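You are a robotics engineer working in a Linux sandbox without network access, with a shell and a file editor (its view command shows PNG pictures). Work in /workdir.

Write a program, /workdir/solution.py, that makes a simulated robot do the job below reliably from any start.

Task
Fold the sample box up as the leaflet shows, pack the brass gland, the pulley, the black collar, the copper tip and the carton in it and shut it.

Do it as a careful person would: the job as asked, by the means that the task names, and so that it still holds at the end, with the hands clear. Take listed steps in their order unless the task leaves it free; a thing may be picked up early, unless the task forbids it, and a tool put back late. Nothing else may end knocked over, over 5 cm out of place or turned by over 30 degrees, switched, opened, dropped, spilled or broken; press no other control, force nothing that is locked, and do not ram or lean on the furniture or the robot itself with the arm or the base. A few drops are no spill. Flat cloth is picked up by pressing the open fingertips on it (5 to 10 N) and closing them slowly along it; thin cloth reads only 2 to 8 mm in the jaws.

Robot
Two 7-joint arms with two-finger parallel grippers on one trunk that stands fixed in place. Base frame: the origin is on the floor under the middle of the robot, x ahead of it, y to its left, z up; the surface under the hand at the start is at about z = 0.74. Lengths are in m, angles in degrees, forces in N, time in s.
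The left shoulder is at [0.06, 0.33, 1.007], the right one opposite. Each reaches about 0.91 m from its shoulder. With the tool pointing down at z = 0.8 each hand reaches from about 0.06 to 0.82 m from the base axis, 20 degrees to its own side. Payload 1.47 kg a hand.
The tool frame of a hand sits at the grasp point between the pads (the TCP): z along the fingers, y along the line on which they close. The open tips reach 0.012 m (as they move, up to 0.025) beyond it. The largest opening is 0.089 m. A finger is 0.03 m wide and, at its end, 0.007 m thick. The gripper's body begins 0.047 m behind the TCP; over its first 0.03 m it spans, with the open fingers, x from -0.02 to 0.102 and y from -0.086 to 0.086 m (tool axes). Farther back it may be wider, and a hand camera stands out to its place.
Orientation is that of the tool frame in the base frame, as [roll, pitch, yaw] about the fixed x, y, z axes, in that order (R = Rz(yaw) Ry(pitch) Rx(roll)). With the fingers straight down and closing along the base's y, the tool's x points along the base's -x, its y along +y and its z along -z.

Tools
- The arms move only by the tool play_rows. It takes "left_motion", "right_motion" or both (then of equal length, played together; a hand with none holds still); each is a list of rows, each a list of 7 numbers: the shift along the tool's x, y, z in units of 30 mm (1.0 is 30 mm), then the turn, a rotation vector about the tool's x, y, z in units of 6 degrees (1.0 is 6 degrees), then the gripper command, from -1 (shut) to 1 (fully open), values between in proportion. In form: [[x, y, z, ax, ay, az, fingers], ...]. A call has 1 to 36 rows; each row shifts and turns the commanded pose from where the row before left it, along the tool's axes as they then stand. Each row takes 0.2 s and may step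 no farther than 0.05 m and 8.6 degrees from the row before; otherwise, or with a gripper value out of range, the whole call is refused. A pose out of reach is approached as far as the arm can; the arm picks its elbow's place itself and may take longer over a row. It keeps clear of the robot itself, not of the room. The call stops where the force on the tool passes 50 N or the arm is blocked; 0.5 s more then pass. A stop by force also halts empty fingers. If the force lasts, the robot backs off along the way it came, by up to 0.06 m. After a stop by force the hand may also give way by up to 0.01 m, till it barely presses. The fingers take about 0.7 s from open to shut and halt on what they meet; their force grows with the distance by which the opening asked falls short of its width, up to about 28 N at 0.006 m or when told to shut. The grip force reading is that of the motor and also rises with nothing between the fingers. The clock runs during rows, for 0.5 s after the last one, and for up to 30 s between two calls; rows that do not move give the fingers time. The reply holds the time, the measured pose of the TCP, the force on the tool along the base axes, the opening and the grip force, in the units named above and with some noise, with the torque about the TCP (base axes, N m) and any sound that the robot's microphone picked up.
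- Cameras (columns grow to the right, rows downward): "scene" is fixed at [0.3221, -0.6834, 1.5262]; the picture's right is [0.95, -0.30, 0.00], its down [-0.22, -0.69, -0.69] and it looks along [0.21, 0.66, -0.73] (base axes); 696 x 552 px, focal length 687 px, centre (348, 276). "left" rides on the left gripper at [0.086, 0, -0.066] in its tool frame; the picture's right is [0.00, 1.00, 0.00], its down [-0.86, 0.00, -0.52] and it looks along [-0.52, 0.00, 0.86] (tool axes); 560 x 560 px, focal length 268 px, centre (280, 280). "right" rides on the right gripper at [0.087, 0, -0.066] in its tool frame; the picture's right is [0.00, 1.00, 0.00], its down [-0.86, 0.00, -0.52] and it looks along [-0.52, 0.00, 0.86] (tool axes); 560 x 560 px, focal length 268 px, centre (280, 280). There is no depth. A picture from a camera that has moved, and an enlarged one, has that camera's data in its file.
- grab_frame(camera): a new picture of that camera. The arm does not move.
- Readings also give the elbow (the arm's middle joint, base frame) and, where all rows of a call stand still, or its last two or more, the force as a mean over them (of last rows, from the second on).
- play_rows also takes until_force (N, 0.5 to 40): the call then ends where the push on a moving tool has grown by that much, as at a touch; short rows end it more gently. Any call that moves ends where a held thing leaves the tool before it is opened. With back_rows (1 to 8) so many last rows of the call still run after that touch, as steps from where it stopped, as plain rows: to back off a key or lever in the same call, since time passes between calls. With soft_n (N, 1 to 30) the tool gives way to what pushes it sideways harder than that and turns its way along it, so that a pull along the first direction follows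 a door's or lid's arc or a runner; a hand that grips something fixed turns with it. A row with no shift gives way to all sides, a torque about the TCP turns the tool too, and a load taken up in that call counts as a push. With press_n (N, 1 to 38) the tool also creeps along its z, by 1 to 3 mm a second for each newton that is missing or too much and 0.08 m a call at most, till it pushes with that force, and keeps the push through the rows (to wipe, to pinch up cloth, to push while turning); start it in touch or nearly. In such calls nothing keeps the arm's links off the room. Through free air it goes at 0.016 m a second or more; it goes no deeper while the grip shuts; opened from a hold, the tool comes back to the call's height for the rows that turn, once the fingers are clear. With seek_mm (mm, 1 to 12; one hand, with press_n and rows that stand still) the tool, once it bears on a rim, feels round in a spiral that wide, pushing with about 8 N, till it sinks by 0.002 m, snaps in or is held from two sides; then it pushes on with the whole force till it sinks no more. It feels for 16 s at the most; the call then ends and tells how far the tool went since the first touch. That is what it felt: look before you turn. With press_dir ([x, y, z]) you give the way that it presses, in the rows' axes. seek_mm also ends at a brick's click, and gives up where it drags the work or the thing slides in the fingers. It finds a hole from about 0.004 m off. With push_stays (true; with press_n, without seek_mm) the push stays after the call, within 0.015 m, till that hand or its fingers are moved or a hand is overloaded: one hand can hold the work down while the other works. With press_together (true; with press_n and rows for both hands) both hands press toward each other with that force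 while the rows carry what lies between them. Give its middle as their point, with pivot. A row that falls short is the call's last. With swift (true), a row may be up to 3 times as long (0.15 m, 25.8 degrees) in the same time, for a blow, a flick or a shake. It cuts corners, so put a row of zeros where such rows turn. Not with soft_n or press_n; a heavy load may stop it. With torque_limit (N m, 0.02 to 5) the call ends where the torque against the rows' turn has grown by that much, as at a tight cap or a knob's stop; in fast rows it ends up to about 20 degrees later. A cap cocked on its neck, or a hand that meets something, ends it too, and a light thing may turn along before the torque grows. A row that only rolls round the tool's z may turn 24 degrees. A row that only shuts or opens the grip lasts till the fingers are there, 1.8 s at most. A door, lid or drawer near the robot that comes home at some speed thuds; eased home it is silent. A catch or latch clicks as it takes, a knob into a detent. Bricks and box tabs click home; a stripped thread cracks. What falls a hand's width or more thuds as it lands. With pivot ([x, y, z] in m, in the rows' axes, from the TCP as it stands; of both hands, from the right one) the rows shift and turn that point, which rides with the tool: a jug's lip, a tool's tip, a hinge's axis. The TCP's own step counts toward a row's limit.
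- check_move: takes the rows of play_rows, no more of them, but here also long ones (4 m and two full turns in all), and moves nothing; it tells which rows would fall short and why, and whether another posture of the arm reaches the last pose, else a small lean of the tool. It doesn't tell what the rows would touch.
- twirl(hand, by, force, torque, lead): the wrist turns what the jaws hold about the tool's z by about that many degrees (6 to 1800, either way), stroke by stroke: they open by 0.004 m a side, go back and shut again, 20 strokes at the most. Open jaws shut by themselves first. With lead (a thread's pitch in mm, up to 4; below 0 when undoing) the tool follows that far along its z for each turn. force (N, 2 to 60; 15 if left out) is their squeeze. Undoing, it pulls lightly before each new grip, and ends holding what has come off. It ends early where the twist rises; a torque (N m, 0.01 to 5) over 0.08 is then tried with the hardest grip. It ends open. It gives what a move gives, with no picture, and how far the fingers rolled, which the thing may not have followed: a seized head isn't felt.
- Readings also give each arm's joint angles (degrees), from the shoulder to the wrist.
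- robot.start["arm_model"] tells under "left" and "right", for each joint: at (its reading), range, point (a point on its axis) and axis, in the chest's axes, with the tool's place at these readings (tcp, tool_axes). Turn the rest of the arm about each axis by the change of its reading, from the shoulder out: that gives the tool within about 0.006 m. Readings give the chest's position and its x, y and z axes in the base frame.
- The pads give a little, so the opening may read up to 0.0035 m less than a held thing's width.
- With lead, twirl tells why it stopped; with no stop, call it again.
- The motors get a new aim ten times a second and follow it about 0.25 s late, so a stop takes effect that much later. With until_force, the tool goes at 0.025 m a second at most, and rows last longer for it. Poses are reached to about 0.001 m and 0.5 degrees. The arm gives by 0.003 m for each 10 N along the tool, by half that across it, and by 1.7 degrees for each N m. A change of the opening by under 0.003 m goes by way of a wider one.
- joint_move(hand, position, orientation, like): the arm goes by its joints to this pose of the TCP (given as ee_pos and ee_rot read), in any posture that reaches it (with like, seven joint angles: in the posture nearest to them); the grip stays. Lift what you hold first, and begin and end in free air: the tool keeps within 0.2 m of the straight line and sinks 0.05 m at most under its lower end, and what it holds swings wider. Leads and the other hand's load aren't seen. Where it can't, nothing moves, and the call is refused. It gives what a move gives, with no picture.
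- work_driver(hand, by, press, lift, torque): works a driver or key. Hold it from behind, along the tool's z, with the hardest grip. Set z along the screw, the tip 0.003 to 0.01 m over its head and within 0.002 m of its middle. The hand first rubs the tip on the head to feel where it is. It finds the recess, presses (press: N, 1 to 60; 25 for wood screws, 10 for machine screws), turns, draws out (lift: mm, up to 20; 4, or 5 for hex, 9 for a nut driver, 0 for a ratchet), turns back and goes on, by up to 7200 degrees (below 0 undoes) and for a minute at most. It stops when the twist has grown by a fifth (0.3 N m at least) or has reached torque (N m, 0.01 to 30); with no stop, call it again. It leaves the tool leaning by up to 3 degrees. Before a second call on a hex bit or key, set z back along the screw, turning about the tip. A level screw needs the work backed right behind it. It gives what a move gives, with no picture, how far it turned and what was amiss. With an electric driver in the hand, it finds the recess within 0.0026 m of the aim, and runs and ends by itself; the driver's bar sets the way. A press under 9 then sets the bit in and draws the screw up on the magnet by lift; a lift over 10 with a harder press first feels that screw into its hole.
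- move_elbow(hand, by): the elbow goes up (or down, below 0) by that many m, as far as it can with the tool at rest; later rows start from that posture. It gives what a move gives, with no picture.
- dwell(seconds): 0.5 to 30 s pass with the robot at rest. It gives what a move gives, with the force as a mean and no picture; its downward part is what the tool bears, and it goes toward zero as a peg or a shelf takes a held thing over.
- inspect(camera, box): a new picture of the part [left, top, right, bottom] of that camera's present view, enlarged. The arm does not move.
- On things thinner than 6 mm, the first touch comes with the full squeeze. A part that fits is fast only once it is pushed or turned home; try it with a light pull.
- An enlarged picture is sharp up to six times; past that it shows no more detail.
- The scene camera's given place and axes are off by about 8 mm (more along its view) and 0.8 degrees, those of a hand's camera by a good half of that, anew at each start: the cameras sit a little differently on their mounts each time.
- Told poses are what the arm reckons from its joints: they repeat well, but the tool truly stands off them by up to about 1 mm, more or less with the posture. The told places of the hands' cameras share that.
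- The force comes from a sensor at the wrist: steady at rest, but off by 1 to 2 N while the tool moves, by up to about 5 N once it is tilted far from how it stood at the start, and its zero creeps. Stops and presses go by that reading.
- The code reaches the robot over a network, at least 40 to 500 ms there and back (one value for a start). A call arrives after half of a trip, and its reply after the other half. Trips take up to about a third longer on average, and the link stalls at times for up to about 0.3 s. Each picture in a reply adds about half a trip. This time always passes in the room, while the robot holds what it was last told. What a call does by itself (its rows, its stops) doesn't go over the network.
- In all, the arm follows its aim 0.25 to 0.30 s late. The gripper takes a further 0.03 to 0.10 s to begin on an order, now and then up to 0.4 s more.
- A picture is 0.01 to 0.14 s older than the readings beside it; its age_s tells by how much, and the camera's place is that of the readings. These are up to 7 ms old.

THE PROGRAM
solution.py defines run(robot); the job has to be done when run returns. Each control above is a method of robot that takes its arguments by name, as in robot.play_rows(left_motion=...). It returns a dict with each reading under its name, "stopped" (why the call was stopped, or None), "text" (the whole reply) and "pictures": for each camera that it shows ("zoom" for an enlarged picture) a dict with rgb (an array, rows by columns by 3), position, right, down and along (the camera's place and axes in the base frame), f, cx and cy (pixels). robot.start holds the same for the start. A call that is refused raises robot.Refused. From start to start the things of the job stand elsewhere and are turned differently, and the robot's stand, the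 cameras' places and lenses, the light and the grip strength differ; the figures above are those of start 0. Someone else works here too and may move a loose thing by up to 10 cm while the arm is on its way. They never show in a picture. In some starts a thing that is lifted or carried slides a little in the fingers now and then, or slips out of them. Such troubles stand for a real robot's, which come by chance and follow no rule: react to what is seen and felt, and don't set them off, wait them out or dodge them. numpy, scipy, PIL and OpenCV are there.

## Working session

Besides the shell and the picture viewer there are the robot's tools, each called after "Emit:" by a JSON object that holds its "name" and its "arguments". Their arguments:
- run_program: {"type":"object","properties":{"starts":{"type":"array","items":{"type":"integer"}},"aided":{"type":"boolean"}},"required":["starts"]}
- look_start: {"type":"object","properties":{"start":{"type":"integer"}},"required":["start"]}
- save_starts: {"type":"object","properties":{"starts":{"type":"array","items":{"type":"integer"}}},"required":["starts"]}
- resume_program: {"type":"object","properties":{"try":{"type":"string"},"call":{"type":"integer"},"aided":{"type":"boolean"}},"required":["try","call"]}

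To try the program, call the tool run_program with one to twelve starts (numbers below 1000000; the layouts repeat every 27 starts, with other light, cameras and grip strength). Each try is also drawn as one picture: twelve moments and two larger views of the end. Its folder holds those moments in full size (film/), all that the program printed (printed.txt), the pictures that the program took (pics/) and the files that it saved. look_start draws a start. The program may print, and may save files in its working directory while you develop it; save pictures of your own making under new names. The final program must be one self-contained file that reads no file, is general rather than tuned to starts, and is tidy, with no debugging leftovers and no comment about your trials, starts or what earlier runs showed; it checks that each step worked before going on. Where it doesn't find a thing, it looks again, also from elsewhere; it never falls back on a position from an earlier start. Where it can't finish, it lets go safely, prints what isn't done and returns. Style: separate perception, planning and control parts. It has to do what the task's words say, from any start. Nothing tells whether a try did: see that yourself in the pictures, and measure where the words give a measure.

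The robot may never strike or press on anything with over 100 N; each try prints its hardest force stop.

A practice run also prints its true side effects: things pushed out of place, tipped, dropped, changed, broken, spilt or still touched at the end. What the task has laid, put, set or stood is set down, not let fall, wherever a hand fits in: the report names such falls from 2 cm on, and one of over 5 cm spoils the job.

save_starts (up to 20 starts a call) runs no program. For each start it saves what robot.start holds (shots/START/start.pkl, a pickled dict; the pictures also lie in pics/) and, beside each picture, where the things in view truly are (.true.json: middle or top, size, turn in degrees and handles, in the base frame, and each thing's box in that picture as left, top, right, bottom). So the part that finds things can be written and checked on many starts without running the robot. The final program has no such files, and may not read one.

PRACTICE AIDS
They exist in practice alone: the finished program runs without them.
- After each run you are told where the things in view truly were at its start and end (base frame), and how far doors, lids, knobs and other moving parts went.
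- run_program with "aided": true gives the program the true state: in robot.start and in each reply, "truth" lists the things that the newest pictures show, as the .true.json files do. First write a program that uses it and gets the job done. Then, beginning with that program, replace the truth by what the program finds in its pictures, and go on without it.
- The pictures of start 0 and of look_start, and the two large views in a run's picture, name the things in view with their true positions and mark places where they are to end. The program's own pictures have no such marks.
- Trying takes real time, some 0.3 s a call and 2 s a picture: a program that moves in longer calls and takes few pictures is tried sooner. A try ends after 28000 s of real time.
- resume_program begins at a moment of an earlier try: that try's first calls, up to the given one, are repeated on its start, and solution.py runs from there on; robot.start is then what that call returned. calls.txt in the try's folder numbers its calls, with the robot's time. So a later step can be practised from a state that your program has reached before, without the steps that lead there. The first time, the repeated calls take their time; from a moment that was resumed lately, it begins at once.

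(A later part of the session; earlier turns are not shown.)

```bash
cd /workdir && cat src/4_planning.py
```

```text
# ======================================================================================================
# Planning: poses for the folds (box frame), places for the box, grasps and places for the parts
# ======================================================================================================

Pose = namedtuple("Pose", "tcp axes gap")
Crease = namedtuple("Crease", "hinge outward length")
Slot = namedtuple("Slot", "u v closing")
Grasp = namedtuple("Grasp", "hand pose opening lean room")
Lookout = namedtuple("Lookout", "u height inward")

SIDE = {hand: Crease(vec(0, 86.6 * s, 1.5), s * V, 44.6) for hand, s in SIGN.items()}
WING = {hand: Crease(vec(190, 81.6 * s, 1.5), s * V, 36.9) for hand, s in SIGN.items()}
FLAP = Crease(vec(242.6, 0, 1.5), U, 35.5)
INNER_WALL = Crease(vec(-117.4, 0, 1.5), -U, 45.8)
BACK_HINGE = vec(69.2, 0, 1.5)
DOUBLE_WALL_U = -65.8
TIPPED = 82
TRAVEL_HEIGHT = 150
PRESS_POINTS = np.array([(u, s * v, CARD) for s in (1, -1) for u, v in ((-138, 40), (-40, 106), (40, 106), (180, 45))])

# In packing order: each slot leaves room for the fingers between the walls and the parts already there.
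SLOTS = {"pulley": Slot(-28, -20, 86), "carton": Slot(27, 30, 63), "black collar": Slot(-2, -57, 13),
         "brass gland": Slot(25, -29, 119), "copper tip": Slot(-22, 36, 87)}
GRIP_HEIGHT = {"pulley": 7, "carton": 7, "black collar": 6, "brass gland": 4.5, "copper tip": 9}


def bearing(angle):
    return vec(cos(angle), sin(angle), 0)


def tool_axes(camera, toward=U, lean=0.0):
    """Fingers down, the camera on the given side, the wrist leaning `toward` a side."""
    return turn(np.cross(W, toward), lean) @ np.column_stack([camera, np.cross(camera, W), -W])


def tip_pose(point, axes, gap, finger=None):
    """Puts the middle between the fingertips at a point, or else the tip of the pad on the side `finger`."""
    aside = 0 if finger is None else np.sign(axes[:, 1] @ finger) * gap / 2
    return Pose(np.asarray(point, float) - axes @ (0, aside, fingertip_reach(gap)), axes, gap)


def tip_of(pose, finger=None):
    return pose.tcp - tip_pose((0, 0, 0), pose.axes, pose.gap, finger).tcp


def shifted(pose, shift, gap=None):
    return Pose(pose.tcp + shift, pose.axes, pose.gap if gap is None else gap)


def raised(pose, height):
    """The same pose with the fingertips at that height."""
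    return shifted(pose, (height - tip_of(pose)[2]) * W)


def placed(frame, pose):
    return Pose(frame.to_base(pose.tcp), frame.axes @ pose.axes, pose.gap)


def seen_from(frame, pose):
    return Pose(frame.to_local(pose.tcp), frame.axes.T @ pose.axes, pose.gap)


def pinch_pose(point, axes, thickness=CARD):
    return tip_pose(point, axes, thickness)._replace(gap=0)


def spanning_pose(near, far, camera):
    """One fingertip at each of two points that lie one behind the other along u."""
    across = far - near
    return tip_pose((near + far) / 2, tool_axes(camera, -U, heading(across[::2])), np.linalg.norm(across))


def rest_pose(hand):
    return Pose(vec(340, 400 * SIGN[hand], 200), tool_axes(U), 60)


def upright_arm_pose(hand):
    return Pose(vec(520, 300 * SIGN[hand], 340), tool_axes(U), 60)


def watch_pose(hand, lookout):
    """Turned inward, the camera is nearly above the creases at the hand's side; else it sees the box's profile."""
    s, (u, height, inward) = SIGN[hand], lookout
    return Pose(vec(u, s * (150 if inward else 115), height), tool_axes(-s * V if inward else s * V), 88)


def holding_pose(u, v, camera, toward, lean):
    """Shut fingertips just over the card, ready to press it on the table."""
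    axes = tool_axes(camera, toward, lean)
    return tip_pose((u, v, CARD + 3 + np.abs(axes[2, :2]) @ (15, 5.5)), axes, 0)


def floor_holder_pose(hand):
    return holding_pose(0, 50 * SIGN[hand], U, SIGN[hand] * V, 12)


def lid_holder_pose(hand):
    return holding_pose(190, 44 * SIGN[hand], U, SIGN[hand] * V, 12)


def edge_pose(crease, camera):
    """One pad on the table, a little beyond a panel's free edge."""
    point = (crease.hinge + (crease.length + 7) * crease.outward) * (1, 1, 0)
    return tip_pose(point, tool_axes(camera, crease.outward, 6), 60, crease.outward)


def pad_push(crease, camera, angle, gap=None):
    """One pad behind a panel that stands at that angle."""
    lean, depth = np.interp(angle, (90, 135), (6, 16)), crease.length / 4.5
    axes = tool_axes(camera, crease.outward, lean)
    along, behind = (crease.outward * cos(a) + W * sin(a) for a in (angle, angle - 90))
    point = crease.hinge + CARD / 2 * behind + crease.length * along + depth * (
        axes[:, 2] if angle < 90 - lean else -along)
    return tip_pose(point, axes, gap or np.interp(angle, (50, 100), (60, 26)), crease.outward)


def ear_poses(hand, end, side_angle):
    """The sweep that turns an ear (end -1: front, 1: back) flat on its side wall, the pinch and the release."""
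    s, lean = SIGN[hand], 0.7 * (90 - side_angle)
    axes = tool_axes(U, s * V, lean)
    up, inward, outward = -axes[:, 2], vec(0, -s * cos(lean), sin(lean)), end * U
    hinge = vec(65.6 * end, 86.6 * s, 1.5) + 24 * up

    def behind_ear(angle, distance=CARD / 2):
        pad = 36 * sin(angle) - distance * cos(angle) - np.interp(angle, (70, 100), (17, 0))
        gap = 48 if angle < 110 else min(48, pad + 9)
        return tip_pose(hinge + outward * (36 * cos(angle) + distance * sin(angle) + 15) + inward * (pad - gap / 2),
                        axes, gap)
    sweep = [behind_ear(0, 14)] + [behind_ear(angle) for angle in range(0, 166, 15)]
    release = tip_pose(hinge - 20 * outward + 8 * inward, axes, 30)
    return sweep, pinch_pose(hinge - 20 * outward + 2.6 * inward, axes, 8), [release, shifted(release, 52 * up)]


def inner_wall_point(front, bend, distance):
    """A point in the inner wall, with the front wall raised by `front` and the inner wall bent on by `bend`."""
    def way(angle):
        return vec(-cos(angle), 0, sin(angle))
    return vec(-69.1, -15, 1.5) + 44.9 * way(front) + 6.8 * way(front + bend / 4) + distance * way(front + bend)


def inner_wall_push(bend, gap):
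    """One pad behind the inner wall's free edge."""
    axes = tool_axes(-V, -U, 6)
    return tip_pose(inner_wall_point(bend / 16, bend, 42.4) - CARD / 2 * U + 11 * axes[:, 2], axes, gap, -U)


def inner_wall_grip(front, bend, gap=0):
    """The fingers round the inner wall; while they are open, the outer pad lies on it."""
    axes = tool_axes(-V, -U, 90 - front - bend)
    point = inner_wall_point(front, bend, 20)
    return tip_pose(point - CARD / 2 * U, axes, gap, -U) if gap else pinch_pose(point, axes)


def ears_press(side_angle):
    """A fingertip on the upper edge of each back ear, with the sides at that angle."""
    v, w = 86.6 - 45.5 * sin(side_angle) + 35.9 * cos(side_angle), 45.5 * cos(side_angle) + 35.9 * sin(side_angle)
    return tip_pose((63, 0, w), tool_axes(U), min(2 * v - 12, 89))


def ears_press_way():
    """Each step goes down before it goes inward, so that the fingertips stay on the ends of the ears."""
    poses = [ears_press(angle) for angle in (76, 79.5, 83, 86, 89.3)]
    return poses[:1] + [pose for a, b in itertools.pairwise(poses) for pose in (raised(a, tip_of(b)[2]), b)]


def roll_pose(front, top, bend, height):
    """One fingertip on the inner wall, the other at that height on the front wall."""
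    def way(angle):
        return vec(-cos(angle), 0, sin(angle))
    foot, inner = vec(-69.1, -15, 1.5), front + top + bend
    on_inner = foot + 44.9 * way(front) + 6.8 * way(front + top) + 30 * way(inner) + CARD / 2 * way(inner - 90)
    return spanning_pose(foot + height * way(front) + CARD / 2 * way(front - 90), on_inner, -V)


def roll_over_poses(hanging_low):
    """The back of a finger tips the inner wall over, and its tip draws both walls on. The inner wall gets steeper
    only as the front wall rises: lying on the ears, it would drag them along."""
    landing = (-71, 52, 26) if hanging_low else (-64, 63, 26)
    tipping = [(-146, 58, 12), (-100, 69, 20), (-77, 68, 26), landing, (-55, 51, 24)]
    rolling = [(79, 14, 107, 29), (84, 14, 113, 24), (88, 16, 121, 20), (90, 35, 118, 18), (90, 55, 112, 16)]
    return ([tip_pose((u, -15, w), tool_axes(-V, -U, lean), 46, U) for u, w, lean in tipping],
            [roll_pose(*values) for values in rolling])


def double_wall_grip(v, height):
    """The right hand on the front wall, leaning away from the left arm."""
    return pinch_pose((DOUBLE_WALL_U, v, height), tool_axes(-V, -V, 12), 3 * CARD)


def front_holder_pose():
    return holding_pose(40, 40, U, vec(0.4, 1, 0), 16)


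def flap_holder_pose():
    return holding_pose(145, 0, -U, -U, 20)


def latch_pose():
    return tip_pose((DOUBLE_WALL_U + 4, 60, 60), tool_axes(U, V, 35), 0)


def side_grip(hand, u, height, camera, lean):
    """The fingers on the side wall, which they hold upright; the wrist leans toward the lid."""
    return pinch_pose((u, 86.8 * SIGN[hand], height), tool_axes(camera, U, lean))


def tipping_grip(angle):
    """The fingers on the left side wall, with the tray tipped by that angle toward the lid."""
    grip, bend = side_grip("left", 32, 24, -U, -22), turn(V, angle)
    return Pose(BACK_HINGE + bend @ (grip.tcp - BACK_HINGE), bend @ grip.axes, 0)


def lid_arc(holding):
    """The way down to a pose on the lid: the far edge of the fingertips takes the raised lid along."""
    far = (tip_of(holding) - BACK_HINGE) * U + 15 * U
    return [shifted(holding, turn(-V, angle) @ far - far) for angle in (42, 30, 20, 10)]


def tray_press(holding):
    """Shut fingertips just over the tray's floor, with the camera on the same side as in that pose."""
    return tip_pose((20, 0, CARD + 6), tool_axes(bearing(lean_and_heading(holding.axes)[1])), 0)


def lid_point(back, lid, distance):
    """A point on the lid's outer face; both angles count from the table."""
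    def way(angle):
        return vec(cos(angle), 0, sin(angle))
    return BACK_HINGE + 45.1 * way(back) + distance * way(lid) + CARD / 2 * way(lid - 90)


def lid_push(back, angle):
    """The far pad behind the lid."""
    lean = np.interp(angle, (110, 150), (6, 0))
    axes = tool_axes(V, U, lean)
    if angle < 90 - lean:
        point = lid_point(back, angle, 129) + 14 * axes[:, 2]
    else:
        point = lid_point(back, angle, np.interp(angle, (100, 150), (115, 92)))
    return tip_pose(point, axes, np.interp(angle, (90, 125), (70, 88)), U)


def tuck_pose(lid, flap, along_lid, along_flap):
    """One fingertip on the lid, the other behind the flap."""
    on_lid = lid_point(87, lid, along_lid)
    on_flap = lid_point(87, lid, 128.3) + turn(-V, lid) @ (CARD / 2 * W + turn(-V, flap) @ (along_flap, 0, -CARD / 2))
    return spanning_pose(on_flap, on_lid, V)


def tuck_poses():
    """The flap is bent in and led behind the front wall; then one fingertip alone takes the lid down."""
    tuck = [(155, 50, 97, 24), (155, 70, 92, 24), (155, 90, 88, 24), (156, 110, 85, 24), (161, 112, 85, 24),
            (165, 110, 85, 22), (168, 106, 85, 20)]
    down = [(168.5, 14, 50), (169, 12, 56), (170, 10, 63), (171, 8, 72), (174, 8, 75), (178, 8, 75), (183, 8, 75)]
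    return [tuck_pose(*values) for values in tuck] + [
        tip_pose(lid_point(87, lid, 85), tool_axes(V, -U, lean), gap, U) for lid, lean, gap in down]


def backstop_pose():
    """Both fingertips behind the back wall."""
    axes = tool_axes(U, U, 14)
    return tip_pose(vec(72.5, -10, 24) + 15 * axes[:, 0], axes, 70)


def slot_pose(name, slot, side=90):
    return tip_pose((slot.u, slot.v, CARD + GRIP_HEIGHT[name]), tool_axes(bearing(slot.closing + side)),
                    PARTS[name].width)


def look_in_pose():
    return Pose(vec(-60, 0, 125), tool_axes(U), 80)


# --- reach and room -----------------------------------------------------------------------------------

def shoulder(hand):
    return vec(60, 330 * SIGN[hand], 1007)


def wrist_offset(hand, pose):
    return pose.tcp - 247 * pose.axes[:, 2] - shoulder(hand)


def reach_margin(hand, pose):
    x, y, z = wrist_offset(hand, pose).T
    return 640 - np.hypot(np.hypot(x, y) - 76, z)


def within_reach(hand, pose):
    """The same place of the fingertips, with the wrist leaning toward the shoulder if the arm needs that."""
    axis = np.cross(wrist_offset(hand, pose), W)
    leaning = (tip_pose(tip_of(pose), turn(axis, lean) @ pose.axes, pose.gap) for lean in range(0, 31, 2))
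    return next((other for other in leaning if reach_margin(hand, other) > 2), pose)


def lean_and_heading(axes):
    """Splits tool axes into a lean (a level rotation vector) and the side of the camera before leaning."""
    axis = np.cross(W, -axes[:, 2])
    lean = axis / max(np.linalg.norm(axis), 1e-9) * np.degrees(np.arccos(np.clip(-axes[2, 2], -1, 1)))
    return lean, heading(Rotation.from_rotvec(-np.radians(lean)).apply(axes[:, 0]))


def twist(hand, pose):
    """About how far the last joint is from its middle: it is there with the camera away from the shoulder."""
    return wrap(lean_and_heading(pose.axes)[1] - heading(wrist_offset(hand, pose)))


def gripper_points(pose):
    tip, half = fingertip_reach(pose.gap), pose.gap / 2
    profile = [(0, 0), (6, 0), (13, 9), (20, 20), (26, 30), (29, 35), (32, 40), (44, 58), (44, 70)]
    points = [(x, s * (half + y), tip - z) for x in (-15, 0, 15) for s in (-1, 1) for y, z in profile]
    points += itertools.product((-50, 45, 104), (-16, 16), (-60, -95))
    points += itertools.product((-42, 42), (-50, 50), (-47, -150, -250))
    return np.array(points, float) @ pose.axes.T + pose.tcp


def distances(points, solid):
    """How far points are at least from a solid, taken as an upright prism; below zero inside it."""
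    outline = cv2.convexHull(solid[:, :2].astype(np.float32))[:, 0].astype(float)
    sides = np.roll(outline, -1, axis=0) - outline
    normals = sides[:, ::-1] * (1, -1) / np.maximum(np.linalg.norm(sides, axis=1, keepdims=True), 1e-9)
    beside = (points[..., :2] @ normals.T - (outline * normals).sum(1)).max(-1)
    return np.maximum(beside, points[..., 2] - solid[:, 2].max())


def clearance(points, solids):
    return min((distances(points, solid).min() for solid in solids), default=999.0)


def standing_solids(table):
    return [ROOM.to_base(prism(outline, 0, 300)) for outline in table.obstacles]


def rim_of(points, spacing):
    """Points on the table all round the hull of the given ones."""
    corners = cv2.convexHull(np.array(points, np.float32)[:, :2].copy())[:, 0]
    return np.array([(*(a + (b - a) * t), 0) for a, b in zip(corners, np.roll(corners, -1, axis=0))
                     for t in np.arange(0, 1, spacing / max(np.linalg.norm(b - a), spacing))])


def blank_rim():
    return rim_of(np.vstack(joined(box_solids({}))), 25)


# --- where the box is worked on -----------------------------------------------------------------------

Station = namedtuple("Station", "place lookout area")


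def choose_place(table, poses, card, least_x, wanted):
    """The place for the box, near the wanted one, at which these poses are in reach and clear of obstacles."""
    points = np.vstack([card] + [gripper_points(pose) for _, pose in poses])
    obstacles = standing_solids(table)

    def merit(place):
        reach = min(reach_margin(hand, placed(place, pose)) for hand, pose in poses)
        room = clearance(place.to_base(points), obstacles)
        return (min(reach, 20) + 3 * min(reach - 3, 0) + min(room, 35) + 3 * min(room - 5, 0)
                - 0.05 * np.linalg.norm(place.xy - wanted))
    return max((Place(least_x + dx, y, 0.0) for dx in range(0, 121, 10) for y in range(-80, 221, 10)), key=merit)


def choose_stations(table, blank):
    """Places for three stages: the tray; the back wall and the lid, with the box near enough to reach; packing."""
    def both(make, *values):
        return [(hand, make(hand, *values)) for hand in HANDS]
    over_tray, over_lid, beside_box = Lookout(30, 140, True), Lookout(130, 180, True), Lookout(45, 180, False)
    poses = both(lambda hand: edge_pose(SIDE[hand], U)) + both(lambda hand: ear_poses(hand, 1, 80)[0][0])
    poses += both(floor_holder_pose) + both(watch_pose, over_tray) + both(watch_pose, over_tray._replace(inward=False))
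    poses += [("right", inner_wall_grip(90, 30)), ("left", ears_press(76))]
    least_x = max(440, table.near + 180)
    walls = choose_place(table, poses, blank_rim(), least_x, (least_x, np.clip(blank.y, 0, 100)))

    poses = both(lambda hand: raised(edge_pose(WING[hand], U), TRAVEL_HEIGHT)) + both(lid_holder_pose)
    poses += both(watch_pose, over_lid) + [("left", shifted(tipping_grip(TIPPED), 15 * U))]
    poses += [("left", raised(edge_pose(FLAP, V), height)) for height in (0, TRAVEL_HEIGHT)]
    least_x = max(370, table.near + 75)
    flaps = choose_place(table, poses, blank_rim(), max(330, table.near - 20), (least_x, walls.y))

    poses = both(lambda hand: tip_pose((27, -57 if hand == "left" else 36, 10), tool_axes(U), 40))
    poses += [("left", shifted(lid_push(30, 30), (22, 0, 70))), ("right", shifted(backstop_pose(), 25 * U))]
    packing = choose_place(table, poses, np.zeros((1, 3)), max(370, table.near + 45), (least_x, flaps.y))
    return [Station(walls, over_tray, rectangle(-215, 150, -185, 185) + rectangle(150, 295, -135, 135)),
            Station(flaps, over_lid, rectangle(-110, 240, -165, 165) + rectangle(240, 325, -80, 80)),
            Station(packing, beside_box, rectangle(-110, 260, -130, 130))]


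def work_area(stations):
    """Solids over the part of the table on which the box and the hands round it will move."""
    areas = [station.place.to_base(prism(station.area, 0, 100)) for station in stations]
    return [np.vstack(pair) for pair in zip(areas, areas[1:] or areas)]


def swept_area(way):
    areas = [place.to_base(blank_rim() + 100 * W) for place in way]
    return [np.vstack(pair) for pair in zip(areas, areas[1:])]


def press_pairs(place, table):
    """Which of the PRESS_POINTS the left hand (rows) and the right hand (columns) can press at the same time."""
    points = place.to_base(PRESS_POINTS)
    free = points[:, 0] > max(table.near + 15, 240)
    for solid in standing_solids(table):
        free &= distances(points + 45 * U, solid) > 85
    left, right = (free & (reach_margin(hand, tip_pose(points + 80 * W, DOWN, 0)) > 5) for hand in HANDS)
    apart = points[:, None] - points
    return left[:, None] & right & (apart[..., 1] > 110) & (np.linalg.norm(apart, axis=-1) > 200)


def plan_stroke(way, table):
    """How far along its way both hands, pressing on the blank, can take it, and their poses for that, row by row.
    They aim a little beyond the end, because the arms give way to the blank's drag."""
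    lasting = np.cumprod([press_pairs(place, table) for place in way], axis=0).sum(0)
    way = way[:lasting.max()]
    if len(way) < 2:
        raise Trouble("the hands do not reach the blank together")
    middle = way[len(way) // 2]
    y = middle.to_base(PRESS_POINTS)[:, 1]
    points = PRESS_POINTS[list(np.unravel_index(np.argmax(1000 * lasting + y[:, None] - y), lasting.shape))]
    places = way[:1]
    for a, b in itertools.pairwise(way):
        count = int(np.linalg.norm(b.to_base(points) - a.to_base(points), axis=1).max() / 6) + 1
        places += [Place(*key) for key in np.linspace(a, b, count + 1)[1:]]
    stroke = {hand: [placed(place, tip_pose(point, tool_axes(bearing(-middle.yaw)), 0)) for place in places]
              for hand, point in zip(HANDS, points)}
    for poses in stroke.values():
        step = poses[-1].tcp - poses[-2].tcp
        poses[-1] = shifted(poses[-1], 5 * step / max(np.linalg.norm(step), 2.5))
    return way[-1], stroke


def plan_slide(box, goal, table, parts=()):
    """The places that the blank passes: it is turned on the way or, if need be, aside."""
    def way(via, angle):
        def at(middle, yaw):
            return Place(*(middle - 56 * bearing(yaw)[:2]), yaw)
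        keys = [(*place.to_base(56 * U)[:2], box.yaw + a) for place, a in ((box, 0), (goal, angle))]
        if via is not None:
            keys[1:1] = [(*via, box.yaw), (*via, box.yaw + angle)]
        keys, places = np.array(keys), [box]
        for a, b in zip(keys, keys[1:]):
            count = int(max(np.linalg.norm((b - a)[:2]) / 40, abs(b - a)[2] / 12)) + 1
            places += [at(key[:2], key[2]) for key in np.linspace(a, b, count + 1)[1:]]
        return places

    def cost(places):
        rims = np.array([place.to_base(rim) for place in places])
        cramped = sum(np.maximum(25 - distances(rims, solid).min(1), 0).sum() for solid in standing_solids(table))
        cramped += sum(np.clip(15 - distances(rims, solid).min(1), 0, 15).max() for solid in parts)
        overhang = np.maximum(table.near - rims[..., 0].min(1), 0).max()
        unreached = sum(not (a & b).any() for a, b in itertools.pairwise(press_pairs(p, table) for p in places))
        return 10 * (cramped + 50 * unreached + max(190 - rims[..., 0].min(), 0)) + overhang + 3 * len(places)
    rim, angle = blank_rim(), wrap(goal.yaw - box.yaw)
    vias = [None] + list(itertools.product(table.near + np.arange(100, 301, 40), range(-160, 281, 40)))
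    angles = [angle] if abs(angle) < 120 else [angle, angle - 360 * np.sign(angle)]
    return min((way(via, a) for via in vias for a in angles), key=cost)


# --- the parts ----------------------------------------------------------------------------------------

def plan_grasp(name, place, floor, solids, hands=HANDS):
    """The grasp with most room round the fingers; the hand leans toward its shoulder only to reach far out."""
    part = PARTS[name]
    point = vec(place.x, place.y, floor + GRIP_HEIGHT[name])

    def grasps():
        for hand, angle in itertools.product(hands, place.yaw + np.arange(0, 360, part.period or 15)):
            for lean in range(0, 28, 3):
                axes = tool_axes(bearing(angle), shoulder(hand) - point, lean)
                pose = tip_pose(point + max(15 * abs(axes[2, 0]) - 3, 0) * W, axes, part.width)
                if reach_margin(hand, placed(ROOM, shifted(pose, 70 * W))) > 4:
                    break
            for opening in (part.width + 24, part.width + 12):
                room = clearance(gripper_points(placed(ROOM, pose._replace(gap=opening))), solids)
                yield Grasp(hand, pose, opening, lean, room)

    def merit(grasp):
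        pose = placed(ROOM, grasp.pose)
        reach = reach_margin(grasp.hand, pose)
        return (min(grasp.room, 12) + 0.3 * (grasp.opening - part.width)
                + 0.02 * SIGN[grasp.hand] * place.y + min(reach - 20, 0) - 100 * abs(pose.axes[2, 1])
                - 0.01 * abs(twist(grasp.hand, pose)) - max(abs(twist(grasp.hand, pose)) - 150, 0))
    return max(grasps(), key=merit)


def fence(u0, u1, v):
    """Solids as high as the walls, all round a rectangle of the box's floor."""
    return [prism(rectangle(*sides), 0, 47) for sides in (
        (-999, u0, -999, 999), (u1, 999, -999, 999), (-999, 999, v, 999), (-999, 999, -999, -v))]


WALLS = fence(-60.8, 64.2, 85)
FREE_FLOOR = fence(-55, 64, 79)


def lies_in_box(name, place, box):
    """Whether the part stands clear of where the lid's flap and wings go."""
    return clearance(box.to_local(np.vstack(part_solids(name, place))), FREE_FLOOR) > -2


def choose_slot(name, solids):
    """The part's own slot or, if something is in its way, the nearest place with room for it and the fingers."""
    part, own = PARTS[name], SLOTS[name]

    def room(spots, closing):
        pose = slot_pose(name, Slot(0, 0, closing))._replace(gap=part.width + 7)
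        body = rim_of(part.outline, 8) @ turn(W, closing + 90).T + CARD * W
        return np.min([distances(spots[:, None] + points, solid).min(1) for points, limits in (
            (body, FREE_FLOOR), (gripper_points(pose), WALLS)) for solid in limits + solids], axis=0)
    if room(vec(own.u, own.v, 0)[None], own.closing)[0] > -1:
        return own
    spots = np.array(list(itertools.product(range(-42, 51, 4), range(-66, 67, 4), [0])))
    closings = own.closing + np.arange(-90, 90, 15)
    merits = np.array([np.minimum(room(spots, closing), 2.5) - 0.003 * abs(closing - own.closing)
                       for closing in closings]) - 0.02 * np.linalg.norm(spots[:, :2] - own[:2], axis=1)
    turned, spot = np.unravel_index(np.argmax(merits), merits.shape)
    return Slot(*spots[spot, :2], closings[turned])


def plan_packing(hand, name, box, solids):
    """The hand with a part at its place in the box, with the camera on the side that twists the wrist less."""
    slot = choose_slot(name, [box.to_local(solid) for solid in solids])
    poses = [slot_pose(name, slot, side) for side in (90, -90)]
    return min(poses, key=lambda pose: abs(twist(hand, placed(box, pose))))


def way_into_box(start, goal):
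    """From beside or behind the lid, the way leads along the box's side first."""
    u, v, _ = start.tcp
    if abs(v) < 90 and u < 90:
        return []
    return [start._replace(tcp=vec(u, np.sign(v) * max(abs(v), 190), 0)),
            goal._replace(tcp=vec(max(goal.tcp[0], 10), np.sign(v) * 170, 0))]


def parking_spot(hand, start, table, keep_free, others):
    """The nearest spot, easy for this hand to reach, that is clear of the work and of other things."""
    grid = Grid(max(table.near + 50, 280), table.far - 60, table.right + 50, table.left - 50, 10)
    points = grid.points(0).reshape(-1, 3)
    cost = 0.3 * np.linalg.norm(points[:, :2] - start, axis=1)
    for solids, room in ((keep_free, 45), (others, 75), (standing_solids(table), 130)):
        for solid in solids:
            cost += 5 * np.maximum(room - distances(points, solid), 0)
    cost += 5 * np.maximum(np.linalg.norm((points - shoulder(hand))[:, :2], axis=1) - 600, 0)
    cost += 5 * np.maximum(-SIGN[hand] * points[:, 1], 0)
    return points[np.argmin(cost), :2]
```

```bash
cd /workdir && cat src/1_base.py src/2_models.py src/5_control.py
```

```text
"""Folds a mailer box from its flat blank, packs five parts in it and shuts it.

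Lengths are in mm, angles in degrees, forces in N. The box frame has its origin on the table under the
middle of the box's floor: u points to the lid, v to the left, w up.
"""
import itertools
import re
from collections import namedtuple
from contextlib import contextmanager, suppress
from functools import partial

import cv2
import numpy as np
from scipy.optimize import least_squares
from scipy.spatial.transform import Rotation

# ======================================================================================================
# Geometry
# ======================================================================================================

TABLE_Z = 740.0
HANDS = ("left", "right")
SIGN = {"left": 1, "right": -1}
OTHER = {"left": "right", "right": "left"}
U, V, W = np.eye(3)
DOWN = np.diag([-1.0, 1.0, -1.0])


class Trouble(Exception):
    """A step did not work."""


def vec(*values):
    return np.array(values, float)


def sin(angle):
    return np.sin(np.radians(angle))


def cos(angle):
    return np.cos(np.radians(angle))


def wrap(angle, period=360):
    return (angle + period / 2) % period - period / 2


def turn(axis, angle):
    return Rotation.from_rotvec(np.radians(angle) * np.asarray(axis) / np.linalg.norm(axis)).as_matrix()


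def heading(direction):
    return np.degrees(np.arctan2(direction[1], direction[0]))


class Place(namedtuple("Place", "x y yaw")):
    """A frame that lies on the table."""

    @property
    def axes(self):
        c, s = cos(self.yaw), sin(self.yaw)
        return np.array([[c, -s, 0], [s, c, 0], [0, 0, 1]])

    @property
    def xy(self):
        return vec(self.x, self.y)

    def to_base(self, points):
        return np.asarray(points, float) @ self.axes.T + (self.x, self.y, TABLE_Z)

    def to_local(self, points):
        return (np.asarray(points, float) - (self.x, self.y, TABLE_Z)) @ self.axes


ROOM = Place(0.0, 0.0, 0.0)


def prism(outline, low, high):
    return np.array([(x, y, z) for z in (low, high) for x, y in outline], float)


def rectangle(x0, x1, y0, y1):
    return [(x0, y0), (x1, y0), (x1, y1), (x0, y1)]


def disc(diameter, corners=24):
    return [(diameter / 2 * cos(a), diameter / 2 * sin(a)) for a in np.arange(corners) * 360 / corners]


# ======================================================================================================
# Models of the box, the parts and the gripper: each is a list of convex solids
# ======================================================================================================

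CARD = 3.0
Panel = namedtuple("Panel", "parent hinge outward outlines")


def box_panels():
    """The blank, panel by panel: the panel it hangs on, a point of the crease, the way it extends."""
    panels = {
        "floor": Panel(None, None, None, [rectangle(-69.1, 69.2, -86.6, 86.6)]),
        "front wall": Panel("floor", -69.1 * U, -U, [rectangle(-114, -69.1, -87.7, 87.7)]),
        "wall top": Panel("front wall", -114 * U, -U, [rectangle(-120.8, -114, -85, 85)]),
        "inner wall": Panel("wall top", -120.8 * U, -U, [
            [(-120.8, -83.6), (-120.8, 83.6), (-163.2, 80.6), (-163.2, -80.6)],
            rectangle(-166.2, -160, 32, 63), rectangle(-166.2, -160, -63, -32)]),
        "back wall": Panel("floor", 69.2 * U, U, [rectangle(69.2, 114.3, -86.2, 86.2)]),
        "lid": Panel("back wall", 114.3 * U, U, [rectangle(114.3, 242.6, -82.5, 82.5)]),
        "flap": Panel("lid", 242.6 * U, U, [[(242.6, -77), (242.6, 77), (278.1, 65.3), (278.1, -65.3)]]),
    }
    for side, s in SIGN.items():
        def mirrored(outline):
            return [[(u, s * v) for u, v in outline]]
        panels[side + " side"] = Panel("floor", s * 86.6 * V, s * V, mirrored(rectangle(-66.1, 66.1, 86.6, 131.2)))
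        panels[side + " front ear"] = Panel(side + " side", -65.6 * U, -U, mirrored(
            [(-65.6, 89.5), (-123.8, 89.5), (-123.8, 119), (-104.3, 129), (-65.6, 129)]))
        panels[side + " back ear"] = Panel(side + " side", 65.7 * U, U, mirrored(
            [(65.7, 89.5), (118, 89.5), (118, 119), (98.3, 129), (65.7, 129)]))
        panels[side + " wing"] = Panel("lid", s * 81.6 * V, s * V, mirrored(
            [(120.3, 81.6), (121.6, 88.5), (126.7, 96.2), (134.8, 103.5), (146, 110.7), (160.7, 118.5),
             (220.7, 118.5), (234.5, 81.6)]))
    return panels


PANELS = box_panels()


def box_solids(folds):
    """The solids of each panel in the box frame, with the creases at the given angles."""
    frames, solids = {}, {}
    for name, panel in PANELS.items():
        axes, shift = frames.get(panel.parent, (np.eye(3), np.zeros(3)))
        if folds.get(name):
            hinge, bend = panel.hinge + CARD / 2 * W, turn(np.cross(panel.outward, W), folds[name])
            axes, shift = axes @ bend, shift + axes @ (hinge - bend @ hinge)
        frames[name] = axes, shift
        solids[name] = [prism(outline, 0, CARD) @ axes.T + shift for outline in panel.outlines]
    return solids


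def joined(solids):
    return [solid for group in solids.values() for solid in group]


# face: height of the face that shows its outline from above. stub, bore: diameters of what stands on it and of
# the hole in it. width: between the jaws, along the part's own y.
# period: the turn after which it looks the same. tint: log red/green, log blue/green, range of log brightness.
Part = namedtuple("Part", "outline face stub bore width height period tint")
PARTS = {
    "pulley": Part(disc(48), 20, 0, 8, 48, 20, 0, (0.0, 0.0, 0.1, 0.9)),
    "carton": Part(rectangle(-29, 29, -18, 18), 22, 0, 0, 36, 22, 180, (-0.28, 0.36, -0.7, -0.1)),
    "black collar": Part(disc(38), 18, 0, 22, 38, 18, 0, (0.0, 0.0, -1.3, -0.2)),
    "brass gland": Part(disc(37, 6), 12, 24, 0, 32, 26, 60, (0.22, -0.72, -0.6, 0.5)),
    "copper tip": Part(disc(28), 20, 12, 0, 28, 30, 0, (0.55, -0.46, -0.8, 0.3)),
}


def part_solids(name, place, floor=0.0):
    part = PARTS[name]
    solids = [prism(part.outline, floor, floor + part.face)]
    if part.stub:
        solids.append(prism(disc(part.stub), floor, floor + part.height))
    return [place.to_base(solid) for solid in solids]


def fingertip_reach(gap):
    """How far the fingertips stand beyond the TCP: the fingers swing on 55 mm links."""
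    return np.sqrt(55 ** 2 - (gap / 2 - 9) ** 2) - 29.9


def gripper_solids(gap):
    """The fingers, their links and the gripper's body in the tool frame."""
    def block(xs, ys, zs):
        return np.array(list(itertools.product(xs, ys, zs)), float)
    tip, half = fingertip_reach(gap), gap / 2
    solids = [block((-38, 38), (-50, 50), (-47, -100))]
    for s in (-1, 1):
        knuckle = block((-14, 14), (s * (half + 4), s * (half + 44)), (tip - 58, tip - 70))
        solids.append(np.vstack([block((-15, 15), (s * half, s * (half + 6)), (tip, tip - 42)),
                                 block((-11, 11), (s * half, s * (half + 13)), (tip - 9,)), knuckle]))
        solids.append(np.vstack([knuckle, block((-14, 14), (s * 14, s * 48), (-78, -98))]))
    return solids


# ======================================================================================================
# Control
# ======================================================================================================

MAX_ROWS = 36
MAX_TURN = 8.0
GIVE = 0.55
UPRIGHT_ARM_JOINTS = [4, -3, 0, 98, 0, 85]


class Slipped(Trouble):
    """A part left the fingers."""


class OutOfReach(Trouble):
    """An arm has come to the end of its reach or of a joint."""


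class Arms:
    """Turns poses in the base frame into rows, and keeps track of where each hand has been told to be."""

    def __init__(self, robot):
        self.robot, self.reply = robot, robot.start
        self.aim = {hand: self.measured(hand) for hand in HANDS}
        self.force_zero = {hand: np.zeros(3) for hand in HANDS}
        self.carrying = None
        self.clicks = 0

    def measured(self, hand):
        return Pose(1000 * vec(*self.reply[hand + "_ee_pos"]),
                    Rotation.from_euler("xyz", self.reply[hand + "_ee_rot"], degrees=True).as_matrix(),
                    min(1000 * self.reply[hand + "_finger_gap"], 89))

    def force(self, hand):
        return vec(*self.reply[hand + "_ft_force"]) - self.force_zero[hand]

    def picture(self, hand):
        return self.robot.grab_frame(camera=hand)["pictures"][hand]

    def steps(self, hand, poses, stride, free):
        """Cuts the way through the poses into rows. In free air the hand turns the way its wrist allows."""
        last, way = self.aim[hand], []
        joint = SIGN[hand] * self.reply[hand + "_joint angles"][6]
        twisted = joint + wrap(twist(hand, last) - joint)
        for pose in poses:
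            (lean, side), (next_lean, next_side) = lean_and_heading(last.axes), lean_and_heading(pose.axes)
            roll = wrap(next_side - side)
            twisted += roll - wrap(heading(wrist_offset(hand, pose)) - heading(wrist_offset(hand, last)))
            if free and abs(twisted) > 180:
                roll, twisted = roll - 360 * np.sign(twisted), wrap(twisted)
            bend = np.linalg.norm(next_lean - lean)
            count = int(max(np.linalg.norm(pose.tcp - last.tcp) / stride, (abs(roll) + bend) / MAX_TURN)) + 1
            for t in np.arange(1, count + 1) / count:
                tilt = Rotation.from_rotvec(np.radians(lean + t * (next_lean - lean))).as_matrix()
                way.append(Pose(last.tcp + t * (pose.tcp - last.tcp), tilt @ tool_axes(bearing(side + t * roll)),
                                last.gap + t * (pose.gap - last.gap)))
            last = pose
        gap = self.aim[hand].gap
        for index, pose in enumerate(way):
            gap = pose.gap if abs(pose.gap - gap) > 3.05 or pose.gap == 0 else gap
            way[index] = pose._replace(gap=gap)
        return way

    def rows(self, hand, way):
        rows = []
        for last, pose in zip([self.aim[hand]] + way, way):
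            rotation = Rotation.from_matrix(last.axes.T @ pose.axes).as_rotvec(degrees=True)
            rows.append([*((pose.tcp - last.tcp) @ last.axes / 30), *(rotation / 6), min(pose.gap / 44.5 - 1, 1)])
        return np.array(rows).tolist()

    def play(self, paths, stride=40, free=False, **options):
        """Moves the hands through their poses. Tells whether a touch that was asked for ended the move."""
        ways = {hand: self.steps(hand, poses, stride, free) for hand, poses in paths.items()}
        length = max(map(len, ways.values())) + free
        ways = {hand: way + way[-1:] * (length - len(way)) for hand, way in ways.items()}
        done = 0
        while done < length:
            batch = {hand: way[done:done + MAX_ROWS] for hand, way in ways.items()}
            try:
                self.reply = self.robot.play_rows(
                    **{hand + "_motion": self.rows(hand, way) for hand, way in batch.items()}, **options)
            except self.robot.Refused as refusal:
                raise Trouble(f"a move was refused: {refusal}") from refusal
            self.clicks += sum(heard.count("click") for heard in re.findall("heard:.*", self.reply["text"]))
            stop = self.reply["stopped"]
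            if not stop:
                self.check_reach({hand: way[-1] for hand, way in batch.items()})
                for hand, way in batch.items():
                    self.arrive(hand, way[-1], free and done + MAX_ROWS >= length, options)
                done += MAX_ROWS
                continue
            row = int((re.findall(r"row (\d+)", stop) or [1])[0])
            touched = "as much as was asked" in stop
            for hand, way in batch.items():
                self.halt(hand, way[:row], touched)
            if touched:
                return True
            if "held thing left" not in stop:
                raise Trouble(stop)
            if self.carrying:
                raise Slipped(f"the {self.carrying} left the fingers")
            return self.play({hand: way[done + row - 1:] for hand, way in ways.items()}, stride, free, **options)
        return False

    def check_reach(self, targets):
        short = re.search(r"(left|right) hand out of reach", self.reply["text"])
        if short and any(np.linalg.norm(self.measured(hand).tcp - target.tcp) > 5 for hand, target in targets.items()):
            self.aim.update({hand: self.measured(hand)._replace(gap=target.gap) for hand, target in targets.items()})
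            raise OutOfReach(f"the {short[1]} hand does not reach a pose")

    def arrive(self, hand, target, free, options):
        """Corrects the reckoning of the told pose by the measured one, where that can be done."""
        measured, force = self.measured(hand), self.force(hand)
        miss = measured.tcp - target.tcp
        self.aim[hand] = target
        if "press_n" in options:
            direction = target.axes @ options["press_dir"]
            self.aim[hand] = shifted(target, direction * (direction @ (miss - GIVE * force)))
        elif free:
            self.force_zero[hand] = self.force_zero[hand] + force
            error = Rotation.from_matrix(target.axes.T @ measured.axes).as_rotvec()
            trust = 1 if np.linalg.norm(miss) > 1.2 else 0.3
            self.aim[hand] = Pose(target.tcp + trust * miss,
                                  target.axes @ Rotation.from_rotvec(0.3 * error).as_matrix(), target.gap)
        elif np.linalg.norm(miss - GIVE * force) > 2 + 0.4 * np.linalg.norm(force):
            self.aim[hand] = shifted(target, miss - GIVE * force)

    def halt(self, hand, way, on_line):
        """After a stop the told pose is the measured one or, after a touch, the nearest one on the way."""
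        measured, nearest = self.measured(hand), []
        for last, pose in zip([self.aim[hand]] + way, way):
            leg = pose.tcp - last.tcp
            nearest.append(shifted(pose, -leg * np.clip((pose.tcp - measured.tcp) @ leg / max(leg @ leg, 1e-9), 0, 1)))
        self.aim[hand] = (min(nearest, key=lambda pose: np.linalg.norm(pose.tcp - measured.tcp)) if on_line
                          else measured._replace(gap=way[-1].gap))

    def travel(self, frame, **paths):
        """Moves one hand or both through free air."""
        self.play({hand: [within_reach(hand, placed(frame, pose)) for pose in poses] for hand, poses in paths.items()},
                  45, True)

    def swing(self, hand, pose):
        """Goes to a pose by the joints, into the posture with the elbow up and the shoulder's joints near zero."""
        angles = Rotation.from_matrix(pose.axes).as_euler("xyz", degrees=True)
        like = [*UPRIGHT_ARM_JOINTS, self.reply[hand + "_joint angles"][6]]
        self.reply = self.robot.joint_move(hand=hand, position=(pose.tcp / 1000).tolist(), orientation=angles.tolist(),
                                           like=like)
        self.aim[hand] = self.measured(hand)._replace(gap=self.aim[hand].gap)

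    def is_overstretched(self, hand):
        """Whether the elbow has gone through its straight place: rows cannot bend it back from there."""
        return self.reply[hand + "_joint angles"][3] < 24

    def is_wound(self, hand):
        """Whether the shoulder's joints have wound up against each other, which costs reach."""
        return abs(self.reply[hand + "_joint angles"][2]) > 50

    def unwind(self, hand):
        """With the upper arm upright, these joints can turn back while the tool stays nearly at rest."""
        Hand(self, hand, ROOM).rise(200)
        self.travel(ROOM, **{hand: [upright_arm_pose(hand)]})
        self.reply = self.robot.move_elbow(hand=hand, by=0.3)
        self.swing(hand, self.measured(hand))


class Hand:
    """One hand, with poses and directions given in a frame on the table."""

    def __init__(self, arms, name, frame):
        self.arms, self.name, self.frame = arms, name, frame

    @property
    def aim(self):
        return seen_from(self.frame, self.arms.aim[self.name])

    @property
    def pose(self):
        return seen_from(self.frame, self.arms.measured(self.name))

    @property
    def force(self):
        return self.arms.force(self.name) @ self.frame.axes

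    @property
    def grips(self):
        """Whether something keeps the fingers from closing as far as they were told."""
        return self.pose.gap > self.aim.gap + (3 if self.aim.gap else 1.5)

    def travel(self, *poses):
        self.arms.travel(self.frame, **{self.name: poses})

    def move(self, *poses, stride=40, **options):
        return self.arms.play({self.name: [placed(self.frame, pose) for pose in poses]}, stride, **options)

    def feel(self, shift, force):
        """Moves slowly, at most that far, and tells whether it touched something."""
        return self.move(shifted(self.aim, shift), stride=4, until_force=force)

    def press(self, direction, force, poses=None, **options):
        direction = (direction / np.linalg.norm(direction)) @ self.aim.axes
        self.move(*(poses or [self.aim] * 6), press_n=force, press_dir=direction.tolist(), **options)

    def grip(self, gap):
        self.move(*[self.aim._replace(gap=gap)] * 2)
        return self.pose.gap

    def squeeze(self):
        """Shuts the fingers and keeps on till what they hold has stopped giving way."""
        gap, last = self.grip(0), np.inf
        while last - gap > 0.3:
            gap, last = self.grip(0), gap
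        return gap

    def rise(self, height):
        """Goes straight up or, where the arm cannot, up and a little toward the shoulder."""
        above = raised(self.aim, max(height, tip_of(self.aim)[2]))
        nearer = shifted(above, 70 * bearing(heading(self.frame.to_local(shoulder(self.name)) - above.tcp)))
        if self.arms.is_overstretched(self.name):
            self.arms.swing(self.name, placed(self.frame, shifted(nearer, 40 * W)))
            return
        try:
            self.travel(above)
        except OutOfReach:
            self.travel(nearer)

    @contextmanager
    def holding_down(self, pose, force, brace=0 * U, height=CARD, arc=()):
        """Presses the card on the table, braced toward a side; the hand comes and goes from above or along an arc.
        The press is slanted toward the shoulder, because the arm gives away from it under the load."""
        if arc:
            self.travel(shifted(arc[0], 40 * W), arc[0])
            self.move(*arc[1:], pose, stride=10)
        else:
            self.travel(raised(pose, 85), pose)
        outward = bearing(heading(wrist_offset(self.name, self.arms.aim[self.name])) - self.frame.yaw)
        direction = -W - 0.55 * outward + 0.2 * brace
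        self.press(direction, force / np.linalg.norm(direction), [self.aim] * 8, push_stays=True)
        if not height - 5 < tip_of(self.pose)[2] < tip_of(pose)[2] or self.force[2] < force / 2:
            raise Trouble("the card is not held down")
        yield
        self.move(shifted(pose, -5 * direction), *arc[::-1], stride=10)
        self.rise(85)

    def pinch(self, pose, opening, thickness):
        """Comes steeply from above, shuts the fingers, and checks that they hold that much card."""
        self.travel(shifted(pose, 30 * W - 30 * pose.axes[:, 2], opening))
        self.move(pose._replace(gap=opening), stride=20)
        self.shut_on(thickness)

    def shut_on(self, thickness):
        gap = self.grip(0)
        if not thickness - 1.6 < gap < thickness + 2.5:
            raise Trouble(f"the fingers hold {gap:.1f} mm instead of {thickness:.0f} mm of card")

    def unpinch(self, opening=30, distance=60):
        self.grip(opening)
        self.travel(shifted(self.aim, -distance * self.aim.axes[:, 2]))

    def lift_edge(self, crease, camera):
        """Presses a pad on a panel's free edge and lifts it by friction, unless it is raised and gives way.
        Gives the crease where it was felt."""
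        start = edge_pose(crease, camera)
        self.travel(raised(start, 80), raised(start, 36))
        if not self.feel(-39 * W, 2) or tip_of(self.pose, crease.outward)[2] > 2.5:
            raise Trouble("the fingertip does not find the table beside the card")
        self.move(shifted(self.aim, -0.5 * W))
        if not self.feel(-16 * crease.outward, 5):
            self.travel(raised(start, 10))
            return crease
        self.press(-crease.outward, 13)
        felt = (tip_of(self.pose, crease.outward) - crease.hinge) @ crease.outward - crease.length
        crease = crease._replace(hinge=crease.hinge + np.clip(felt + 1, -6, 6) * crease.outward)

        def edge(a):
            return crease.length * (crease.outward * cos(a) + W * sin(a))
        for low, high in itertools.pairwise(np.linspace(0, 60, 5)):
            arc = [shifted(self.aim, edge(a) - edge(low)) for a in np.linspace(low, high, 5)[1:]]
            self.press(-edge((low + high) / 2), 13, arc)
            if np.linalg.norm(tip_of(self.pose, crease.outward) - crease.hinge) < crease.length - 9:
                raise Trouble("the card's edge slid off the pad")
        self.travel(shifted(self.aim, 38 * crease.outward))
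        return crease

    def fold_over(self, crease, camera, angle, limit, force):
        """Folds a panel from `angle` on past upright, so that it springs back to about upright.
        A panel that was seen only a little raised may really lie flat."""
        if angle < 36:
            crease, angle = self.lift_edge(crease, camera), 28
        else:
            self.travel(raised(shifted(pad_push(crease, camera, angle), 14 * crease.outward), 80))
        self.move(shifted(pad_push(crease, camera, angle), 8 * crease.outward))
        self.move(*[pad_push(crease, camera, a) for a in np.append(np.arange(angle, limit, 8), limit)])
        if force:
            self.press(-crease.outward * sin(limit) + W * cos(limit), force)
        self.move(*[pad_push(crease, camera, a, 26) for a in np.linspace(limit - 10, 0.42 * limit, 7)])
        self.rise(TRAVEL_HEIGHT)
```

```bash
cd /workdir && ls runs/111_start6 runs/111_start6/film; tail -60 runs/111_start6/log.txt | cut -c1-260
```

```text
runs/111_start6:
calls.txt
film
film.png
log.txt
pics
printed.txt
solution.py
state0.pkl
state1.pkl
state10.pkl
state11.pkl
state12.pkl
state13.pkl
state14.pkl
state15.pkl
state16.pkl
state17.pkl
state18.pkl
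state2.pkl
state3.pkl
state4.pkl
state5.pkl
state6.pkl
state7.pkl
state8.pkl
state9.pkl

runs/111_start6/film:
00_0s.png
01_59s.png
02_102s.png
03_166s.png
04_262s.png
05_377s.png
06_586s.png
07_763s.png
08_940s.png
09_1164s.png
10_1364s.png
11_1595s.png
796 1450s L(-109,153,327)g88.1    box(-272,-21;-89.8 tilt139)  
797 1456s L(69,232,319)g62.9    box(-271,-24;-90.8 tilt140)  
798 1457s move_elbow left [-138.0, 4.1, 143.3, 102.1, -2.5, 81.5, 6.0] 
799 1460s joint_move left [-5.8, -3.2, 9.1, 102.0, 0.6, 81.6, 3.2] 
800 1462s L(69,232,319)g62.9 J[-6,-3,9,102,1,82,3] R(-100,-297,327)g88.1    box(-270,-26;-91.8 tilt140)  
801 1463s R(-100,-297,327)g88.1    box(-270,-26;-91.8 tilt139)  
802 1468s R(82,-367,319)g61.9    box(-270,-31;-91.8 tilt141)  
803 1469s move_elbow right [-135.8, 4.3, 141.3, 102.2, -2.9, 81.3, 5.9] 
804 1472s joint_move right [0.8, -3.4, 3.0, 102.4, 0.0, 80.9, 3.4] 
805 1474s L(69,232,319)g62.9 R(82,-367,318)g61.9 J[1,-4,3,102,0,81,4]    box(-270,-31;-92.8 tilt140)  
806 1477s L(46,115,167)g88.1 R(44,-115,169)g88.1    box(-268,-33;-92.8 tilt140)  
809 1480s L(45,115,320)g88.1 R(45,-115,321)g88.1    box(-268,-32;-93.8 tilt139)  
810 1483s L(101,158,327)g88.1 R(110,-293,327)g88.1    box(-268,-33;-93.8 tilt139)  
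813 1489s L(101,158,328)g88.1 R(110,-292,327)g88.1    box(-268,-33;-93.8 tilt138)  
816 1491s L(-110,153,327)g88.1 R(-101,-296,327)g88.1    box(-268,-37;-93.8 tilt140)  
   FIT False a [0.0, 0.0, 0.0] [446.1  69.4  -1.2] {'back wall': 23, 'left wing': 82, 'right wing': 89, 'flap': 49}  box(-268,-36;-93.8 tilt140)
PRINT pack the copper tip: the box is not found
819 1492s L(-109,153,327)g88.1    box(-268,-30;-93.8 tilt138)  
820 1493s R(-100,-296,327)g88.1    box(-268,-31;-93.8 tilt138)  
821 1495s L(-109,153,327)g88.1 R(-100,-296,327)g88.1    box(-268,-30;-93.8 tilt138)  
822 1502s L(45,116,167)g88.1 J[-78,-38,86,122,41,68,77] R(46,-115,168)g88.1 J[-80,-42,97,108,44,72,95]    box(-267,-32;-94.8 tilt138)  
825 1506s L(45,116,320)g88.1 R(45,-115,320)g88.1    box(-267,-32;-94.8 tilt139)  
826 1509s L(101,157,327)g88.1 R(111,-292,327)g88.1    box(-267,-33;-94.8 tilt139)  
829 1514s L(102,158,326)g88.1 J[-118,-8,126,93,6,83,-172] R(110,-292,328)g88.1 J[-117,-8,125,93,6,83,-172]    box(-267,-35;-94.8 tilt139)  
832 1516s L(-110,154,328)g88.1 R(-100,-296,326)g88.1    box(-267,-40;-94.8 tilt141)  
   FIT False a [0.0, 0.0, 0.0] [446.1  69.4  -1.2] {'back wall': 23, 'left wing': 82, 'right wing': 89, 'flap': 49}  box(-267,-40;-94.8 tilt141)
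PRINT while taking the hands clear: the box is not found
835 1518s L(-110,153,328)g88.1 R(-100,-296,326)g88.1    box(-267,-35;-94.8 tilt139)  
836 1519s L(-110,153,328)g88.1    box(-266,-35;-94.8 tilt139)  
837 1525s L(69,232,320)g62.9    box(-266,-34;-94.8 tilt138)  
838 1526s move_elbow left [-138.3, 4.1, 143.6, 102.0, -2.3, 81.5, 5.6] 
839 1529s joint_move left [-1.5, -2.9, 5.0, 101.6, 0.2, 81.9, 3.3] 
840 1530s L(70,232,319)g62.9 J[-2,-3,5,102,0,82,3] R(-100,-296,326)g88.1    box(-266,-35;-94.8 tilt139)  
841 1531s R(-100,-296,326)g88.1    box(-266,-35;-94.8 tilt139)  
842 1537s R(82,-367,322)g62.9    box(-266,-37;-94.8 tilt139)  
843 1538s move_elbow right [-136.2, 4.4, 141.7, 101.9, -2.5, 81.5, 5.7] 
844 1541s joint_move right [1.2, -3.3, 2.5, 101.8, 0.3, 81.5, 3.3] 
845 1542s L(69,232,320)g62.9 R(82,-367,321)g62.9 J[1,-3,2,102,0,82,3]    box(-266,-40;-95.8 tilt140)  
846 1546s L(45,114,169)g88.1 R(45,-114,168)g88.1    box(-266,-39;-95.8 tilt139)  
849 1548s L(45,114,320)g88.1 R(45,-115,321)g88.1    box(-266,-36;-95.8 tilt138)  
850 1552s L(100,158,327)g88.1 R(110,-293,327)g88.1    box(-266,-36;-95.8 tilt138)  
853 1557s L(100,158,327)g88.1 R(110,-292,327)g88.1    box(-266,-37;-95.8 tilt139)  
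856 1560s L(-110,154,327)g88.1 R(-100,-297,327)g88.1    box(-266,-37;-95.8 tilt138)  
   FIT False a [0.0, 0.0, 0.0] [446.1  69.4  -1.2] {'back wall': 23, 'left wing': 82, 'right wing': 89, 'flap': 49}  box(-266,-37;-95.8 tilt139)
PRINT pack the copper tip: the box is not found
859 1561s L(-109,154,327)g88.1    box(-266,-38;-95.8 tilt139)  
860 1562s R(-100,-297,327)g88.1    box(-265,-37;-95.8 tilt139)  
861 1564s L(-109,154,327)g88.1 R(-100,-297,327)g88.1    box(-265,-38;-95.8 tilt139)  
862 1571s L(45,115,167)g88.1 J[-78,-26,89,122,30,62,85] R(45,-115,168)g88.1 J[-79,-41,97,108,44,72,95]    box(-265,-38;-95.8 tilt139)  
865 1574s L(45,115,320)g88.1 R(45,-116,320)g88.1    box(-265,-39;-95.8 tilt140)  
866 1578s L(101,158,327)g88.1 R(109,-293,327)g88.1    box(-265,-40;-95.8 tilt140)  
869 1584s L(100,158,327)g88.1 J[-116,-8,124,93,6,83,-173] R(110,-292,327)g88.1 J[-119,-7,127,93,6,83,-172]    box(-265,-41;-95.8 tilt140)  
872 1586s L(-110,154,327)g88.1 R(-100,-296,327)g88.1    box(-265,-41;-95.8 tilt140)  
   FIT False a [0.0, 0.0, 0.0] [446.1  69.4  -1.2] {'back wall': 23, 'left wing': 82, 'right wing': 89, 'flap': 49}  box(-265,-41;-95.8 tilt140)
PRINT while taking the hands clear: the box is not found
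PRINT FAILED at 18 pack the copper tip
875 1587s L(-109,154,327)g88.1    box(-265,-42;-95.8 tilt141)  
876 1588s R(-100,-296,327)g88.1    box(-265,-45;-95.8 tilt142)  
877 1590s L(-109,154,327)g88.1 R(-100,-296,327)g88.1    box(-265,-43;-96.8 tilt141)  
878 1595s L(-112,328,178)g61.9 R(-97,-471,179)g62.9    box(-265,-41;-96.8 tilt140)  
```

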